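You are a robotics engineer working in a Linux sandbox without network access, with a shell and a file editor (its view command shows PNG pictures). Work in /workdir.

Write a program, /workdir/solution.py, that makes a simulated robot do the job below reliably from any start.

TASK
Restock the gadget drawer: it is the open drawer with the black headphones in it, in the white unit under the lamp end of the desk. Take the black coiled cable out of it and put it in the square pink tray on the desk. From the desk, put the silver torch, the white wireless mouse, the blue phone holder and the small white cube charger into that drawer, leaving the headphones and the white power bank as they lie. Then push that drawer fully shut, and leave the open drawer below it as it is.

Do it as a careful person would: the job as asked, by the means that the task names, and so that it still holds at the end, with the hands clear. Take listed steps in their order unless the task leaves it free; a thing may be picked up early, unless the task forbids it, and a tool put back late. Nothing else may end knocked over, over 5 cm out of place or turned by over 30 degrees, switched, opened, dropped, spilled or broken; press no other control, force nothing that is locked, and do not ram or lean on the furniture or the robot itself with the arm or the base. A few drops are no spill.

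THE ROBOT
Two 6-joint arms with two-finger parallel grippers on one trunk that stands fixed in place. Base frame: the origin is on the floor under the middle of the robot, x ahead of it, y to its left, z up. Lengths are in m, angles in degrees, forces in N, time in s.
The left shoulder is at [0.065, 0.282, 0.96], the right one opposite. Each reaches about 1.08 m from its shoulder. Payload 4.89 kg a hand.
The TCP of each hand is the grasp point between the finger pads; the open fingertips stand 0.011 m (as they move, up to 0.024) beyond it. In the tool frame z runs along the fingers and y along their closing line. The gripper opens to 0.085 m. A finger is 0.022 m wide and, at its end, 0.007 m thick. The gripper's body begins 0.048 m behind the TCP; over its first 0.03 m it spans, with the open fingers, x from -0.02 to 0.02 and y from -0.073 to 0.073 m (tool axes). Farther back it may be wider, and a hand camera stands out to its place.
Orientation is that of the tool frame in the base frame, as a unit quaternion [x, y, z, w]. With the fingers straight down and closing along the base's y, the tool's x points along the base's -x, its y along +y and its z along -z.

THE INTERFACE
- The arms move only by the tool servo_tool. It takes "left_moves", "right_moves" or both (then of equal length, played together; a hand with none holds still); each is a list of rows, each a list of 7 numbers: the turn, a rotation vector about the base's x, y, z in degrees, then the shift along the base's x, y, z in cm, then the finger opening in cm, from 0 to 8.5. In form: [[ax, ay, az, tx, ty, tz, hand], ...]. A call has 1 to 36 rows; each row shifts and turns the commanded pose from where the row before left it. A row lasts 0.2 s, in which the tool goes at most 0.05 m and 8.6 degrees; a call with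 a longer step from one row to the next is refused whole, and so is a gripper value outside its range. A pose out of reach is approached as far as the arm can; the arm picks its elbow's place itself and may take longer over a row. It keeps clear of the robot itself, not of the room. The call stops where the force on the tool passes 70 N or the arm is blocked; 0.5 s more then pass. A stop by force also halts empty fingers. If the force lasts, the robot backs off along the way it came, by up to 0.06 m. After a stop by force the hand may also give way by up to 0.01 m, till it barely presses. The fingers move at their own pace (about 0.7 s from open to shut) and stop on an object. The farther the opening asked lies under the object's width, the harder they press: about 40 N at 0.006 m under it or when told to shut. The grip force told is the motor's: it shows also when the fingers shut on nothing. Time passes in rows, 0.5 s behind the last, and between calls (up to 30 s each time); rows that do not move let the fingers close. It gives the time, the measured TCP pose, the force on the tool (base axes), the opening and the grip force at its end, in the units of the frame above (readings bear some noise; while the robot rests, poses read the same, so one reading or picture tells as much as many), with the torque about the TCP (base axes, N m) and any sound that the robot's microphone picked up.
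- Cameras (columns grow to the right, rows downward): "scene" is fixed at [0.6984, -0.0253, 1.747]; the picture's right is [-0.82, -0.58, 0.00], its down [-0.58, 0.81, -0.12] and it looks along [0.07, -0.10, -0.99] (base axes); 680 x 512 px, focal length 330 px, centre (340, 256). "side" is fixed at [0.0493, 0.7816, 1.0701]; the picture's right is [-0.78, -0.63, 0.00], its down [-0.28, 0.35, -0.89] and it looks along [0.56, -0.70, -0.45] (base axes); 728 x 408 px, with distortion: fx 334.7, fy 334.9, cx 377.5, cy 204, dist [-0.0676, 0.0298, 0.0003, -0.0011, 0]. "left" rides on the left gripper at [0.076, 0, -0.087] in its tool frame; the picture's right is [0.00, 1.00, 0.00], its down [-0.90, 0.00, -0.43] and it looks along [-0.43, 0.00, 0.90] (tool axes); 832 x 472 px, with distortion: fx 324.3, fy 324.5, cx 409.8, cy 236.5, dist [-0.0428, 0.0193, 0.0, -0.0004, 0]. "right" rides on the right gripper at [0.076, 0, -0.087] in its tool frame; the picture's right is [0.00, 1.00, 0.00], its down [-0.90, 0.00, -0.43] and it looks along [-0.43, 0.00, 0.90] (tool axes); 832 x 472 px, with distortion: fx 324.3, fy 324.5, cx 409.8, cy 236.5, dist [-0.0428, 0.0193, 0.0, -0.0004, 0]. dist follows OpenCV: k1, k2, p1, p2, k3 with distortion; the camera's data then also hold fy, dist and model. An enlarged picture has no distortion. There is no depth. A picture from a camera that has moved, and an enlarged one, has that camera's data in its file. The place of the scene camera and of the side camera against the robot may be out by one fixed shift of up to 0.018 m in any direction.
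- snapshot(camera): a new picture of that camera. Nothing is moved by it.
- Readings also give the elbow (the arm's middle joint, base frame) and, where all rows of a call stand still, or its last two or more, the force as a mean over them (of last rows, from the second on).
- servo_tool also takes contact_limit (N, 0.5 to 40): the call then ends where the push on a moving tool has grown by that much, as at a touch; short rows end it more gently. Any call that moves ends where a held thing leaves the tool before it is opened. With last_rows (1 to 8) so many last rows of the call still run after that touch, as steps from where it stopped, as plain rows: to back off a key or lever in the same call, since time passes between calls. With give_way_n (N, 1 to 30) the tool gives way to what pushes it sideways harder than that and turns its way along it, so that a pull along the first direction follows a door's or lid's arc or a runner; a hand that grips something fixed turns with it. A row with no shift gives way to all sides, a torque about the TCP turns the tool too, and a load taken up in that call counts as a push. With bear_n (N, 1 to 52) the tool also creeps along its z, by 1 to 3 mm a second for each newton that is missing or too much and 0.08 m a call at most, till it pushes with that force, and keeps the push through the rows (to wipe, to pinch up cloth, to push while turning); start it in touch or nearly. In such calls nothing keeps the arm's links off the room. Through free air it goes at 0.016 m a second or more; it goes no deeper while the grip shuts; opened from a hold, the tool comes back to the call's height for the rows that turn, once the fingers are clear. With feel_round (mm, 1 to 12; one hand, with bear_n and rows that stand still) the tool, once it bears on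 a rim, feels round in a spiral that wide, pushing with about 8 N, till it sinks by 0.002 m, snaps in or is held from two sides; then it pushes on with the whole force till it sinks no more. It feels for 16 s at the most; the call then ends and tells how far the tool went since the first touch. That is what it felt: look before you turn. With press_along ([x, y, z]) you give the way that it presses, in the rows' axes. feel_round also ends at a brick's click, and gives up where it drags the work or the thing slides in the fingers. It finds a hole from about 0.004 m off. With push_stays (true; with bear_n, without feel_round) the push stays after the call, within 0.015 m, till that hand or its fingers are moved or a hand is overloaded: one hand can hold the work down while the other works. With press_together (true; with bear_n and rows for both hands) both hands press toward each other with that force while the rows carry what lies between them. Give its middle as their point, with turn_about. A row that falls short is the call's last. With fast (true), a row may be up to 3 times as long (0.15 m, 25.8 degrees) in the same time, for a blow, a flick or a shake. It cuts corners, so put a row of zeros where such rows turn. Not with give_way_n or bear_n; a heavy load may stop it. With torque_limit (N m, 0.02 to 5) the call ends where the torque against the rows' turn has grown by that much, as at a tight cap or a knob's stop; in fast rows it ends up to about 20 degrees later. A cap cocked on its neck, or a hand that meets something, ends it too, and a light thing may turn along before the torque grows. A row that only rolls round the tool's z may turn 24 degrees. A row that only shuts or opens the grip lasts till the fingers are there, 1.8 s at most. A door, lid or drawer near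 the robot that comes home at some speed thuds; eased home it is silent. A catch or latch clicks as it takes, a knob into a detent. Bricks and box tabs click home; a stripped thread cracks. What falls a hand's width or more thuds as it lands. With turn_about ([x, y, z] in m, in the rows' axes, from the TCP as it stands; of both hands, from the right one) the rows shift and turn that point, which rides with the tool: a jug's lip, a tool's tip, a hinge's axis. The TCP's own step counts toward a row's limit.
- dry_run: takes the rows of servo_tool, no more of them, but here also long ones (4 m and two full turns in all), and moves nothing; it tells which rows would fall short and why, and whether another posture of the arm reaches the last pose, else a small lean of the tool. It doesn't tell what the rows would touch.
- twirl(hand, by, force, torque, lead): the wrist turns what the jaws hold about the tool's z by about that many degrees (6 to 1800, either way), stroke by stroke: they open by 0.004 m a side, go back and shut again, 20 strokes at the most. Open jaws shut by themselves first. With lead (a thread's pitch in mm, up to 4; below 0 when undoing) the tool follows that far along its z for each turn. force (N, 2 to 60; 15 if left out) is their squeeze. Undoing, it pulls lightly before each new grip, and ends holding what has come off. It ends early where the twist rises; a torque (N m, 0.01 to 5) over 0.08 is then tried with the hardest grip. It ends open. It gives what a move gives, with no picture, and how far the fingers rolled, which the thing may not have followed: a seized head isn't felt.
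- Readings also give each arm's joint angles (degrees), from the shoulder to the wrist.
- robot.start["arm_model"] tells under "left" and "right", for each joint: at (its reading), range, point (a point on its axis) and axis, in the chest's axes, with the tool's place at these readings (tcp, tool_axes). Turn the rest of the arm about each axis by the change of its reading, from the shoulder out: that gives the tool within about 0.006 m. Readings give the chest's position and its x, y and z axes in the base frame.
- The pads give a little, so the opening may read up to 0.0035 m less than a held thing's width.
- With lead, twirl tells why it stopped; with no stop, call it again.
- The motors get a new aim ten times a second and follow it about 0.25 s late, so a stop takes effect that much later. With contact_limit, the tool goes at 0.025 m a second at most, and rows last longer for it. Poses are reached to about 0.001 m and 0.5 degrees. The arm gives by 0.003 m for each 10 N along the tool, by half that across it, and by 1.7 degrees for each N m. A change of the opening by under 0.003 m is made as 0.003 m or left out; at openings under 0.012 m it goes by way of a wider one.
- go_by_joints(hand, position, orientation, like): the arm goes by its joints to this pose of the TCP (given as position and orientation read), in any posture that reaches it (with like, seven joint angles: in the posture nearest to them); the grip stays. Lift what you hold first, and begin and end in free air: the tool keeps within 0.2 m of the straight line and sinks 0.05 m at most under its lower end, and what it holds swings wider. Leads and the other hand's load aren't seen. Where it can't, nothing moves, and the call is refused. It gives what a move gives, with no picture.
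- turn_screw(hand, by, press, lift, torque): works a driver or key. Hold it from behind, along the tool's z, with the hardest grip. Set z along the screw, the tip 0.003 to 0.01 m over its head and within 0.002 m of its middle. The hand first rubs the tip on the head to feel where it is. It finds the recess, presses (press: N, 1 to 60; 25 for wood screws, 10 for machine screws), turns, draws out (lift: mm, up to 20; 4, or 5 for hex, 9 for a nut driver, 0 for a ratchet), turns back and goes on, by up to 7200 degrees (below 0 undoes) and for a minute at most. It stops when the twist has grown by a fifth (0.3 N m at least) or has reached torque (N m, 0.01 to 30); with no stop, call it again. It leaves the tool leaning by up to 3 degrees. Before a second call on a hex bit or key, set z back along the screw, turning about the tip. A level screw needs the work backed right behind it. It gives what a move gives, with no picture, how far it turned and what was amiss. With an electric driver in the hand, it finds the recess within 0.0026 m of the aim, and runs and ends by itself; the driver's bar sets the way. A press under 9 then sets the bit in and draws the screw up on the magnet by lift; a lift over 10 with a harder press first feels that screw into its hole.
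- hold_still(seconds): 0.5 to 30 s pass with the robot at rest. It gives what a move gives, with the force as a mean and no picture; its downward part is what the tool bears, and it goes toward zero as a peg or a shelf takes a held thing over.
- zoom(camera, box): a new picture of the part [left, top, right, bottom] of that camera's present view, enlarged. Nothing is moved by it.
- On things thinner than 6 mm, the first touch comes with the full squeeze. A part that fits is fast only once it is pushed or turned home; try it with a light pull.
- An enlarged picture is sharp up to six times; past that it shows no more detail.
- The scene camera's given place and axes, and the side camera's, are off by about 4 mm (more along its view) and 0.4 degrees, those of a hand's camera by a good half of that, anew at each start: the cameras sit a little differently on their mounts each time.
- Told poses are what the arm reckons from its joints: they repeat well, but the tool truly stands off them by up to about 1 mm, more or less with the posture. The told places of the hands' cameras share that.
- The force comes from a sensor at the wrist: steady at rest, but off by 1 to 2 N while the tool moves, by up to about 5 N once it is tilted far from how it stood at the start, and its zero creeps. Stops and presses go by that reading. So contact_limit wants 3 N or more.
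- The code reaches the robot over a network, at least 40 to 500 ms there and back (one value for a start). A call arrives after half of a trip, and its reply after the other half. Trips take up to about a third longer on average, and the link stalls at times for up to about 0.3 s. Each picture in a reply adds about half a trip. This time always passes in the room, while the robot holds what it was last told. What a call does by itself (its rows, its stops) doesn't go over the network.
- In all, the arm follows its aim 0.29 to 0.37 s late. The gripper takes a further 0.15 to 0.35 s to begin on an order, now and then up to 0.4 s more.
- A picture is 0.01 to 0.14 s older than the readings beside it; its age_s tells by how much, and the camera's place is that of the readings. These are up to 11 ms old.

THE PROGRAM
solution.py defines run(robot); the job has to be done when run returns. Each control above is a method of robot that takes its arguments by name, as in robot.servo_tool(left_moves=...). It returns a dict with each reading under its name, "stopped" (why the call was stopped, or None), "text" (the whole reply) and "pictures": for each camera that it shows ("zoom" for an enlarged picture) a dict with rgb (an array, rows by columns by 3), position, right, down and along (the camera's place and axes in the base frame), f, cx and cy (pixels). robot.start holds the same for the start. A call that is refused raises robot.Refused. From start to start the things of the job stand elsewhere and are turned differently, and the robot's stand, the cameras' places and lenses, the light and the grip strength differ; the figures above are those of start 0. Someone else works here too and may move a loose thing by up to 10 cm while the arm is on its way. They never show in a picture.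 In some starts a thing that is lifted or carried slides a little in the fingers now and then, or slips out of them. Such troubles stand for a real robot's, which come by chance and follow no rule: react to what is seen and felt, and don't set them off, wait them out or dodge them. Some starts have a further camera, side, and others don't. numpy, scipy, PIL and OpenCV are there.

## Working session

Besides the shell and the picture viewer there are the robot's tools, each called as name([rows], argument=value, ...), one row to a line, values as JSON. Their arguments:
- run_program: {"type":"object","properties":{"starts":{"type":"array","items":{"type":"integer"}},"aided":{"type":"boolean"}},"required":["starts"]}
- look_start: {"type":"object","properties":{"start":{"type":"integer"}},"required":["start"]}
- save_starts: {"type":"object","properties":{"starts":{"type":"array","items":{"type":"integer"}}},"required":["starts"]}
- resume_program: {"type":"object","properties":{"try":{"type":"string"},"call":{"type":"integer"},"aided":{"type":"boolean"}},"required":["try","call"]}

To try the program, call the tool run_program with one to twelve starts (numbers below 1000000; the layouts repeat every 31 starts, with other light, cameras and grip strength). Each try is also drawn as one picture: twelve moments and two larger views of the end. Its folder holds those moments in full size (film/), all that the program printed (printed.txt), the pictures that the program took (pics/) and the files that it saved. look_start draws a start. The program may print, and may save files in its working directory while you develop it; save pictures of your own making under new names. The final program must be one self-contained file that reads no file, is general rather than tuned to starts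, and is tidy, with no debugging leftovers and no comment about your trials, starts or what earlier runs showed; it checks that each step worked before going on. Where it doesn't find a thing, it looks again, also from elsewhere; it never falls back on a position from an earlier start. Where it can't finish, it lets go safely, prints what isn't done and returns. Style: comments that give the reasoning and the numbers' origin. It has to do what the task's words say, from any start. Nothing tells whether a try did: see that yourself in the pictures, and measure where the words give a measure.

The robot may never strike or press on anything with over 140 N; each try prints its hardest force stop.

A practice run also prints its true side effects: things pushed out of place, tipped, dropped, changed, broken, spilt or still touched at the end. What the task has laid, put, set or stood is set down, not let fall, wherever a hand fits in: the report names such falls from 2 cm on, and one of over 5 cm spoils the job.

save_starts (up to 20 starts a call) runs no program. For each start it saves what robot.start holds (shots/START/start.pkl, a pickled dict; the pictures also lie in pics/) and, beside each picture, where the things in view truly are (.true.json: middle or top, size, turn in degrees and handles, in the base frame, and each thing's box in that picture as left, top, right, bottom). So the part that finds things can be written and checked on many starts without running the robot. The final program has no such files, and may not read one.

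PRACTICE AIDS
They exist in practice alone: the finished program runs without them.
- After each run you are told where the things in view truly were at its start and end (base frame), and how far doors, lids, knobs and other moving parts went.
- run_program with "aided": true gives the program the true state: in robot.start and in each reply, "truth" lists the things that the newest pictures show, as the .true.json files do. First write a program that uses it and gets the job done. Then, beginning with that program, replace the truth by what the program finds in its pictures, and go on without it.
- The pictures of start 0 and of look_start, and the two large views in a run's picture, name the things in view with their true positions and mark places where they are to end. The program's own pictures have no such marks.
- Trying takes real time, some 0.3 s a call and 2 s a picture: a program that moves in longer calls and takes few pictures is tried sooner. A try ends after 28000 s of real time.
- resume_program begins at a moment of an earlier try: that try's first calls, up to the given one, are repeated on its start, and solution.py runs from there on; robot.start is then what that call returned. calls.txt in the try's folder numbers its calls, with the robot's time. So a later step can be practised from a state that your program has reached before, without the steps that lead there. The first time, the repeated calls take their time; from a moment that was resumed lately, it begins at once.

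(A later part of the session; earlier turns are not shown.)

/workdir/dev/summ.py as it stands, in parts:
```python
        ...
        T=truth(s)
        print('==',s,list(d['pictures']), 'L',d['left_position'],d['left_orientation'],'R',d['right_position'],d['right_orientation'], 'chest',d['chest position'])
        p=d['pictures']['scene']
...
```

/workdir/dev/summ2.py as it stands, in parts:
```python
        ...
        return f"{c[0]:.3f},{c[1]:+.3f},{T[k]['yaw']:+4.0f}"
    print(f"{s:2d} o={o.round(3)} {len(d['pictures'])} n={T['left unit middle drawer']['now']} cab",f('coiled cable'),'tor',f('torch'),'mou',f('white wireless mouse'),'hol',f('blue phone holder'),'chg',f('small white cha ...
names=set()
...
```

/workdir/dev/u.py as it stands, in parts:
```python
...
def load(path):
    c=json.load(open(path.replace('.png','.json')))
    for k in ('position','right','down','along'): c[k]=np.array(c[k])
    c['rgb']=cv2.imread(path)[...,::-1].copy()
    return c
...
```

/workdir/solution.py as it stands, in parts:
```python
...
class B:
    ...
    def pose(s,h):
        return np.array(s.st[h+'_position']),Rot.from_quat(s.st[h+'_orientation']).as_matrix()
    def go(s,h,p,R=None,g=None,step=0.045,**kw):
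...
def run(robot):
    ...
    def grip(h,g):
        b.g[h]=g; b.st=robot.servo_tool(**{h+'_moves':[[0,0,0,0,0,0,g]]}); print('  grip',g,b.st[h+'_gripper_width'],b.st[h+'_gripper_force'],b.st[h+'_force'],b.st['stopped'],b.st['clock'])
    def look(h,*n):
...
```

View /workdir/v/a.png

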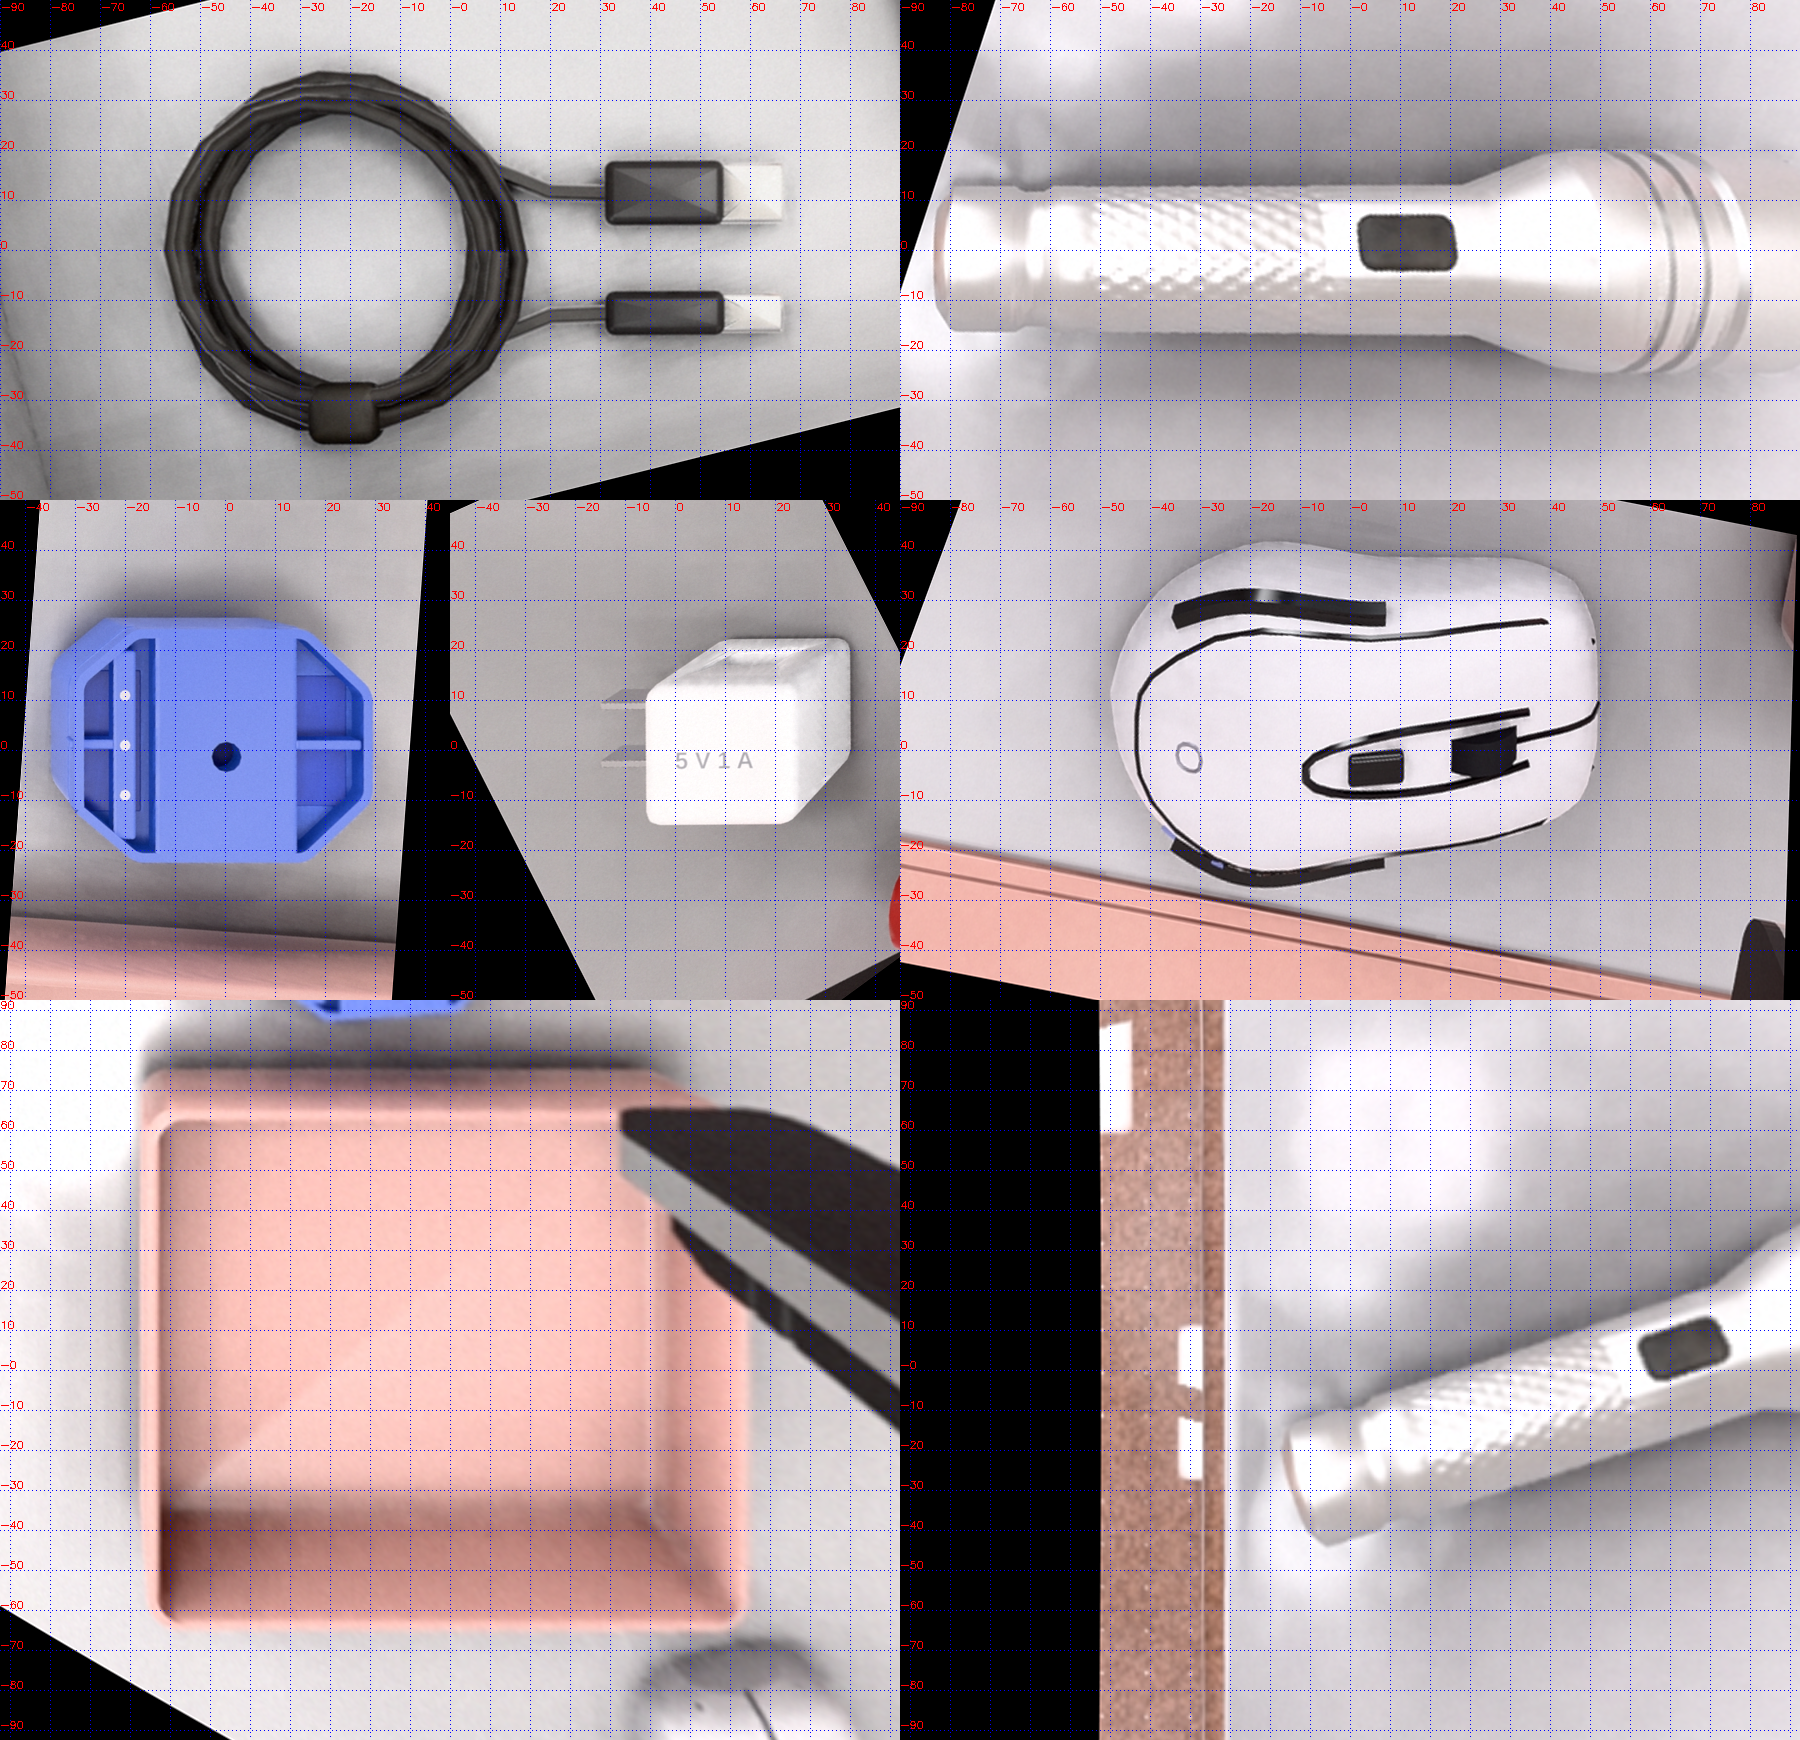

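```bash
cd /workdir
cat > dev/p1_core.py <<'E'
import itertools
from dataclasses import dataclass, field

import cv2
import numpy as np
from scipy.spatial.transform import Rotation

# ----------------------------------------------------------------------------------------------
# Sizes of the furniture, in metres. Where it stands is found in the pictures at every start.
# The drawer's frame has its origin in the middle of the front's outer face, x into the unit.
# ----------------------------------------------------------------------------------------------
DESK_Z = 0.734
DRAWER_Z = 0.287              # the drawer's floor
WALL_Z = 0.412                # top of its side walls
FRONT_Z = 0.430               # top of its front, beside the grip notch
FRONT_THICK = 0.016
INNER_HALF, OUTER_HALF, FRONT_HALF = 0.146, 0.157, 0.170
OVERHANG = 0.010              # of the desk's edge over the fronts of shut drawers
TRAY_HALF = np.array([0.075, 0.065])
TRAY_HEIGHT, TRAY_WALL, TRAY_FLOOR = 0.030, 0.004, 0.004


class Stuck(Exception):
    """A step cannot be done from the present state."""


# ----------------------------------------------------------------------------------------------
# Geometry. A pose is (x, y, z of the surface under the thing, yaw); a stance of a hand is
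# (x, y, z, yaw, pitch, roll) with zero angles for fingers down and the camera on the robot's
# side. Pitch turns about the closing line, so it keeps both pads flat on an upright side.
# ----------------------------------------------------------------------------------------------
FINGERS_DOWN = np.diag([-1.0, 1.0, -1.0])


def wrap(angle, period=360.0):
    return (angle + period / 2) % period - period / 2


def turned(xy, yaw):
    c, s = np.cos(np.radians(yaw)), np.sin(np.radians(yaw))
    xy = np.asarray(xy, float)
    return np.stack([c * xy[..., 0] - s * xy[..., 1], s * xy[..., 0] + c * xy[..., 1]], -1)


def to_world(pose, xy):
    pose = np.asarray(pose, float)
    return pose[..., :2] + turned(xy, pose[..., 3])


def to_local(pose, xy):
    return turned(np.asarray(xy, float)[..., :2] - pose[:2], -pose[3])


def at_height(xy, z):
    xy = np.asarray(xy, float)
    return np.concatenate([xy, np.broadcast_to(z, xy.shape[:-1])[..., None]], -1)


def rectangle(x0, x1, y0, y1):
    return np.array([[x0, y0], [x1, y0], [x1, y1], [x0, y1]], float)


def circle(x, y, radius, count=16):
    return np.array([x, y]) + turned([radius, 0.0], np.arange(count) * 360.0 / count)


def along_outline(corners, spacing):
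    """Evenly spaced points round a polygon."""
    closed = np.vstack([corners, corners[:1]])
    length = np.r_[0, np.cumsum(np.linalg.norm(np.diff(closed, axis=0), axis=1))]
    at = np.linspace(0, length[-1], max(8, int(length[-1] / spacing)), endpoint=False)
    return np.stack([np.interp(at, length, column) for column in closed.T], -1)


def grid(*ranges):
    return np.stack(np.meshgrid(*ranges, indexing="ij"), -1).reshape(-1, len(ranges))


def tool_axes(stance):
    angles = np.asarray(stance, float)[..., 3:] * [1, -1, 1]
    matrices = Rotation.from_euler("ZYX", angles.reshape(-1, 3), degrees=True).as_matrix()
    return (matrices @ FINGERS_DOWN).reshape(angles.shape[:-1] + (3, 3))


def raised(stance, by):
    return stance + np.array([0, 0, by, 0, 0, 0])


def tip_reach(opening):
    """How far the fingertips stand beyond the TCP: they swing forward on their links."""
    return np.interp(opening, [0, 0.035, 0.06, 0.085], [0.024, 0.023, 0.019, 0.011])


def hand_balls(opening):
    """The hand's outer shape as rows of x, y, z, radius in the tool frame."""
    tip, half = tip_reach(opening), opening / 2
    link_y, link_z = 0.061 + 0.15 * opening, -0.058 - 0.25 * opening
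    balls = []
    for side in (-1, 1):
        for x in (-0.011, 0.0, 0.011):
            balls += [[x, side * half, tip, 0], [x, side * (half + 0.007), tip, 0],
                      [x, side * (half + 0.013), tip - 0.006, 0]]
        for x in (-0.017, 0.0, 0.017):
            balls += [[x, side * (half + 0.032), tip - 0.043, 0], [x, side * link_y, link_z, 0]]
        # The camera stands out on one side of the gripper, a socket on the other.
        balls += [[x, side * 0.015, z, 0] for x, z in
                  [(0.066, -0.095), (0.089, -0.083), (0.101, -0.104), (-0.053, -0.084)]]
    balls += [[0, 0, z, 0.04] for z in (-0.09, -0.13, -0.17, -0.21, -0.25, -0.28)]
    return np.array(balls)


# ----------------------------------------------------------------------------------------------
# The things. Outlines are in each thing's own frame, x along its length.
# ----------------------------------------------------------------------------------------------
@dataclass
class Hold:
    """One way to take a thing: the point between the pads and the hand's yaw on the thing."""
    point: tuple
    turn: float
    width: float
    cost: float = 0.0


@dataclass
class Thing:
    title: str
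    outline: np.ndarray
    height: float
    holds: list = field(default_factory=list)
    slot: tuple = None        # where it is best laid, along the drawer, in the drawer's frame


COIL_X, COIL_OUTER, COIL_INNER = -0.0215, 0.035, 0.0255
CABLE, TORCH, MOUSE, HOLDER, CHARGER = "cable", "torch", "mouse", "holder", "charger"
TRAY, HEADPHONES, POWER_BANK, MUG, BOTTLE = "tray", "headphones", "power bank", "mug", "bottle"
GADGETS = (TORCH, MOUSE, HOLDER, CHARGER)


def mirrored(half_outline):
    half_outline = np.array(half_outline, float)
    return np.vstack([half_outline, half_outline[::-1] * [1, -1]])


THINGS = {
    # The coil is pinched by its wall, one finger inside: that needs little room in a corner.
    CABLE: Thing("black coiled cable",
                 np.vstack([circle(COIL_X, 0, COIL_OUTER + 0.002)[2:-1],
                            [[0.067, -0.018], [0.067, 0.019]]]), 0.014,
                 [Hold((*(turned([0.030, 0], at) + [COIL_X, 0]), 0.008), at + 90, 0.013,
                       0.3 * abs(at) / 90 + 0.5 * (abs(at) == 60))
                  for at in (60, 90, 120, 150, 180, -150, -120, -90, -60)]),
    TORCH: Thing("silver torch",
                 mirrored([[-0.084, 0.015], [0.022, 0.015], [0.048, 0.022], [0.084, 0.022]]), 0.044,
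                 [Hold((0, 0, 0.022), 0, 0.030), Hold((-0.015, 0, 0.022), 0, 0.030, 1.0)],
                 (0.125, 0.066)),
    MOUSE: Thing("white wireless mouse",
                 mirrored([[-0.053, 0.010], [-0.042, 0.024], [-0.020, 0.032], [0.036, 0.029],
                           [0.053, 0.017]]), 0.035,
                 [Hold((-0.004, 0, 0.015), 0, 0.061)], (0.238, 0.0)),
    HOLDER: Thing("blue phone holder",
                  mirrored([[-0.0295, 0.009], [-0.017, 0.023], [0.017, 0.023], [0.0295, 0.009]]),
                  0.023,
                  [Hold((0, 0, 0.012), 0, 0.046), Hold((0, 0, 0.012), 90, 0.059, 0.6)],
                  (0.125, 0.004)),
    CHARGER: Thing("small white cube charger",
                   mirrored([[-0.0225, 0.007], [-0.0075, 0.014], [0.0225, 0.014]]), 0.026,
                   [Hold((0.0075, 0, 0.013), 0, 0.028)], (0.235, -0.075)),
    TRAY: Thing("pink tray", rectangle(-1, 1, -1, 1) * TRAY_HALF, TRAY_HEIGHT),
    HEADPHONES: Thing("black headphones", rectangle(-0.085, 0.085, -0.085, 0.085), 0.075),
    POWER_BANK: Thing("white power bank", rectangle(-0.072, 0.072, -0.036, 0.036), 0.017),
    MUG: Thing("mug", circle(0, 0, 0.048), 0.097),
    BOTTLE: Thing("bottle", circle(0, 0, 0.040), 0.217),
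}


# ----------------------------------------------------------------------------------------------
# Free space
# ----------------------------------------------------------------------------------------------
class HeightMap:
    """The room as seen from above: every cell is solid up to its height.

    Whatever is clear at one height is then clear above it too, so a hand that fits at the
    bottom of a vertical move fits all the way.
    """
    CELL = 0.002
    ORIGIN = np.array([0.1, -0.9])
    SHAPE = (650, 800)

    def __init__(self):
        self.height = np.zeros(self.SHAPE, np.float32)
        self.levels = self.distances = None

    def cells(self, xy):
        index = np.rint((xy[..., :2] - self.ORIGIN) / self.CELL).astype(int)
        return tuple(np.clip(index[..., k], 0, self.SHAPE[k] - 1) for k in (0, 1))

    def add_mask(self, mask, top):
        self.height[mask] = np.maximum(self.height[mask], top)

    def add(self, pose, outline, top):
        corners = (to_world(pose, outline) - self.ORIGIN)[:, ::-1] / self.CELL
        mask = np.zeros(self.SHAPE, np.uint8)
        cv2.fillPoly(mask, [np.rint(corners * 16).astype(np.int32)], 1, shift=4)
        self.add_mask(mask > 0, top)

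    def clearance(self, points):
        """Sideways distance from each point to the nearest solid that reaches its height."""
        if self.levels is None:
            self.levels = np.unique(self.height)
            self.distances = np.stack(
                [cv2.distanceTransform((self.height < level).astype(np.uint8), cv2.DIST_L2, 5)
                 for level in self.levels] + [np.full(self.SHAPE, 1e3, np.float32)])
        level = np.searchsorted(self.levels, points[..., 2])
        return self.distances[(level, *self.cells(points))] * self.CELL


# ----------------------------------------------------------------------------------------------
# One arm: its reach, and how it is moved
# ----------------------------------------------------------------------------------------------
class Arm:
    def __init__(self, name, link):
        self.name, self.link = name, link
        self.opening = 0.085
        model = link.robot.start["arm_model"][name]
        point, axis = np.array(model["point"]), np.array(model["axis"])
        across = axis[1]

        def in_plane(a, b):
            return np.linalg.norm(np.cross(a - b, across))

        self.shoulder = point[0] + link.robot.start["chest position"]
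        self.upper, self.fore = in_plane(point[3], point[1]), in_plane(point[4], point[3])
        self.offset = (point[6] - point[0]) @ across
        self.wrist = in_plane(point[6], point[5]) / np.sqrt(2) * 1.0
        self.wrist = abs((point[6] - point[5]) @ axis[5])
        self.tool = abs((np.array(model["tcp"]) - point[5]) @ axis[6])

    def reading(self, key):
        return self.link.state[f"{self.name}_{key}"]

    @property
    def stance(self):
        axes = Rotation.from_quat(self.reading("orientation")).as_matrix()
        angles = Rotation.from_matrix(axes @ FINGERS_DOWN).as_euler("ZYX", degrees=True)
        return self.unwound(np.r_[self.reading("position"), angles * [1, -1, 1]])

    def posture(self, stances):
        """Solves the arm, elbow up as it starts, for an array of stances.

        Returns a cost that grows toward the end of its reach (infinite beyond it or a joint's
        range), balls round its wrist and forearm, and its heading.
        """
        axes = tool_axes(stances)
        fingers = axes[..., 2]
        centre = stances[..., :3] - self.tool * fingers
        x, y, _ = np.moveaxis(centre - self.shoulder, -1, 0)
        heading = np.arctan2(y, x) - np.arcsin(np.clip(self.offset / np.hypot(x, y), -1, 1))
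        out = np.stack([np.cos(heading), np.sin(heading), 0 * heading], -1)
        across = np.cross([0, 0, 1], out)
        link = np.cross(fingers, across)
        link /= np.linalg.norm(link, axis=-1, keepdims=True)
        knuckle = centre - self.wrist * link
        wrist = knuckle - self.offset * across
        radial, rise = ((wrist - self.shoulder) * out).sum(-1), wrist[..., 2] - self.shoulder[2]
        cos_bend = ((radial ** 2 + rise ** 2 - self.upper ** 2 - self.fore ** 2)
                    / (2 * self.upper * self.fore))
        bend = np.arccos(np.clip(cos_bend, -1, 1))
        lift = np.arctan2(radial, rise) - np.arctan2(self.fore * np.sin(bend),
                                                     self.upper + self.fore * np.cos(bend))
        elbow = self.shoulder + self.upper * (np.sin(lift)[..., None] * out
                                              + np.cos(lift)[..., None] * [0, 0, 1])
        flex = lift + bend + np.arctan2(link[..., 2], (link * out).sum(-1))
        spin = np.arccos(np.clip(-(axes[..., 0] * link).sum(-1), -1, 1))
        lift, bend, flex, spin = np.degrees([lift, bend, flex, spin])
        balls = np.stack([(centre + knuckle) / 2, knuckle, (knuckle + wrist) / 2, wrist,
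                          0.75 * wrist + 0.25 * elbow, (wrist + elbow) / 2, elbow], -2)
        # The limits keep some degrees off the ends of the joints' ranges, and the wrist off the
        # plate that the arms stand on.
        at_plate = (balls[..., 0] < 0.235) & (abs(balls[..., 2] - 0.78) < 0.135)
        fits = ((bend > 11) & (bend < 158) & (lift < 109) & (flex < 255) & (spin < 168)
                & ~at_plate[..., :6].any(-1))
        cost = (np.maximum(0, 32 - bend) / 10) ** 2 + (np.maximum(0, spin - 100) / 60) ** 2
        return np.where(fits, cost, np.inf), balls, np.degrees(heading)

    def unwound(self, stance):
        """The same stance with the yaw that the last joint reaches without passing its stop."""
        heading = self.posture(stance)[2]
        stance = stance.copy()
        stance[..., 3] = heading + wrap(stance[..., 3] - heading)
        return stance

    def room(self, world, stances, opening, load=None, headroom=0.002):
        """Cost of the postures, and the least clearance of hand, wrist and load in each."""
        cost, links, _ = self.posture(stances)
        room = np.zeros(cost.shape)
        fits = np.isfinite(cost)
        balls = hand_balls(opening)
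        if load is not None:
            balls = np.vstack([balls, np.c_[load, np.zeros(len(load))]])
        chosen = stances[fits]
        points = chosen[:, None, :3] + balls[:, :3] @ np.swapaxes(tool_axes(chosen), -1, -2)
        points = np.concatenate([points, links[fits]], 1)
        radius = np.r_[balls[:, 3], np.full(links.shape[-2], 0.06)]
        points[..., 2] -= radius + headroom
        room[fits] = (world.clearance(points) - radius).min(-1, initial=1.0)
        return cost, room

    def rows(self, path, step):
        """Rows for servo_tool through the stances of a path, easing in and out of each leg."""
        stances = [path[0]]
        for a, b in zip(path, path[1:]):
            size = max(np.linalg.norm(b[:3] - a[:3]) / step, np.abs(b[3:] - a[3:]).sum() / 8.0)
            if size > 0.02:
                ramp = [0.4] if size > 1.5 else []
                count = max(1, int(np.ceil(size - 2 * sum(ramp))))
                share = np.cumsum(ramp + [1.0] * count + ramp)
                stances += [a + (b - a) * part for part in share / share[-1]]
        stances = np.array(stances if len(stances) > 1 else stances * 2)
        axes = tool_axes(stances)
        turns = Rotation.from_matrix(axes[1:] @ np.swapaxes(axes[:-1], 1, 2))
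        return np.c_[turns.as_rotvec(degrees=True), np.diff(stances[:, :3], axis=0) * 100,
                     np.full(len(turns), self.opening * 100)].tolist()

    def can_follow(self, path):
        """Asks the robot itself, which knows its own body better than the model above."""
        rows = self.rows(path, 0.045)
        if len(rows) > 36:
            rows = self.merged(rows, -(-len(rows) // 36))
        reply = self.link.robot.dry_run(**{f"{self.name}_moves": rows})
        return "fall short" not in reply["text"]

    @staticmethod
    def merged(rows, count):
        result = []
        for first in range(0, len(rows), count):
            part = np.array(rows[first:first + count])
            turn = Rotation.identity()
            for row in part:
                turn = Rotation.from_rotvec(row[:3], degrees=True) * turn
            result.append([*turn.as_rotvec(degrees=True), *part[:, 3:6].sum(0), part[-1, 6]])
        return np.array(result).tolist()

    def follow(self, path, step=0.045, **options):
        """Moves through the stances. False if the robot stopped or fell short on the way."""
        rows = self.rows([self.stance] + [self.unwound(stance) for stance in path], step)
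        for first in range(0, len(rows), 36):
            reply = self.link.servo(**{f"{self.name}_moves": rows[first:first + 36]}, **options)
            if reply["stopped"] or "out of reach" in reply["text"]:
                return False
        return True

    def set_opening(self, opening):
        self.opening = float(np.clip(opening, 0, 0.085))
        self.link.servo(**{f"{self.name}_moves": [[0, 0, 0, 0, 0, 0, self.opening * 100]]})

    def grips(self):
        """Whether something keeps the fingers from the opening that they were told."""
        return self.reading("gripper_width") > self.opening + 0.003


class Link:
    """The robot, with its latest readings."""

    def __init__(self, robot):
        self.robot, self.state = robot, robot.start

    def servo(self, **arguments):
        self.state = self.robot.servo_tool(**arguments)
        return self.state
E
sed -i '/np.sqrt(2) \* 1.0/d' dev/p1_core.py
cat > dev/t_ik.py <<'E'
import sys; sys.path.insert(0,'/workdir/dev')
from p1_core import *
import pickle
class R: start=pickle.load(open('/workdir/shots/0/start.pkl','rb'))
L=Link(R); a=Arm('left',L); b=Arm('right',L)
for x in (a,b): print(x.shoulder,x.upper,x.fore,x.offset,x.wrist,x.tool,x.stance, x.posture(x.stance)[1][-1], x.reading('elbow'))
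for s in [(0.303,.15,.46,0,0,0),(0.314,.25,.46,0,0,0),(0.341,.35,.46,0,0,0),(0.247,.15,.46,0,-15,0),(0.253,.25,.46,0,-15,0),(0.285,.35,.46,0,-15,0),(0.179,.15,.46,0,-30,0),(0.186,.25,.46,0,-30,0),(0.219,.35,.46,0,-30,0),(0.275,.15,.46,0,15,0),(0.31,.25,.46,0,15,0),(0.371,.35,.46,0,15,0),(0.147,.15,.385,0,15,0),(0.12,.15,.385,0,0,0),(0.12,.25,.385,0,-15,0),(0.12,.35,.385,0,-30,0),(0.298,.25,.62,0,0,0),(0.303,.25,.603,0,0,0)]:
    c,B,h=a.posture(np.array(s,float)); print(s,c,B[[1,3,4,5]][:,[0,2]].round(3).tolist())
E
python3 dev/t_ik.py
```

```text
[0.0598 0.42   0.96  ] 0.42502752326055643 0.3919445373494873 -0.13400167999999996 0.09999398999999998 0.24206932999999997 [ 7.05700000e-01  3.08600000e-01  9.94200000e-01 -7.99360578e-15
 -0.00000000e+00  0.00000000e+00] [0.22649732 0.42585448 1.35092982] [0.2271, 0.4189, 1.351]
[ 0.0598 -0.42    0.96  ] 0.42502202508389064 0.3920958249499338 0.13411158999999997 0.10001913000000008 0.24203212000000005 [ 6.05300000e-01 -1.46800000e-01  1.02210000e+00  1.24344979e-14
 -0.00000000e+00  0.00000000e+00] [ 0.17357359 -0.39183501  1.36854134] [0.1722, -0.3851, 1.368]
(0.303, 0.15, 0.46, 0, 0, 0) inf [[0.213, 0.702], [0.273, 0.702], [0.313, 0.789], [0.352, 0.877]]
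(0.314, 0.25, 0.46, 0, 0, 0) inf [[0.215, 0.702], [0.233, 0.702], [0.294, 0.778], [0.356, 0.854]]
(0.341, 0.35, 0.46, 0, 0, 0) inf [[0.244, 0.702], [0.212, 0.702], [0.277, 0.774], [0.342, 0.845]]
(0.247, 0.15, 0.46, 0, -15, 0) inf [[0.222, 0.717], [0.281, 0.717], [0.318, 0.806], [0.355, 0.895]]
(0.253, 0.25, 0.46, 0, -15, 0) inf [[0.22, 0.719], [0.238, 0.719], [0.297, 0.797], [0.357, 0.875]]
(0.285, 0.35, 0.46, 0, -15, 0) inf [[0.253, 0.719], [0.223, 0.719], [0.285, 0.794], [0.346, 0.868]]
(0.179, 0.15, 0.46, 0, -30, 0) inf [[0.221, 0.716], [0.281, 0.716], [0.317, 0.805], [0.354, 0.894]]
(0.186, 0.25, 0.46, 0, -30, 0) inf [[0.221, 0.719], [0.24, 0.719], [0.298, 0.797], [0.357, 0.875]]
(0.219, 0.35, 0.46, 0, -30, 0) inf [[0.255, 0.719], [0.224, 0.719], [0.285, 0.794], [0.346, 0.869]]
(0.275, 0.15, 0.46, 0, 15, 0) inf [[0.132, 0.672], [0.209, 0.672], [0.259, 0.749], [0.308, 0.826]]
(0.31, 0.25, 0.46, 0, 15, 0) inf [[0.152, 0.668], [0.176, 0.668], [0.251, 0.73], [0.326, 0.792]]
(0.371, 0.35, 0.46, 0, 15, 0) inf [[0.215, 0.669], [0.179, 0.669], [0.251, 0.732], [0.323, 0.795]]
(0.147, 0.15, 0.385, 0, 15, 0) inf [[0.028, 0.604], [0.138, 0.604], [0.178, 0.672], [0.218, 0.741]]
(0.12, 0.15, 0.385, 0, 0, 0) inf [[0.054, 0.627], [0.154, 0.627], [0.2, 0.696], [0.247, 0.765]]
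(0.12, 0.25, 0.385, 0, -15, 0) inf [[0.089, 0.644], [0.122, 0.644], [0.205, 0.692], [0.288, 0.74]]
(0.12, 0.35, 0.385, 0, -30, 0) inf [[0.16, 0.642], [0.108, 0.642], [0.189, 0.686], [0.269, 0.731]]
(0.298, 0.25, 0.62, 0, 0, 0) inf [[0.199, 0.862], [0.218, 0.862], [0.264, 0.948], [0.31, 1.035]]
(0.303, 0.25, 0.603, 0, 0, 0) inf [[0.204, 0.845], [0.223, 0.845], [0.271, 0.93], [0.32, 1.015]]
```

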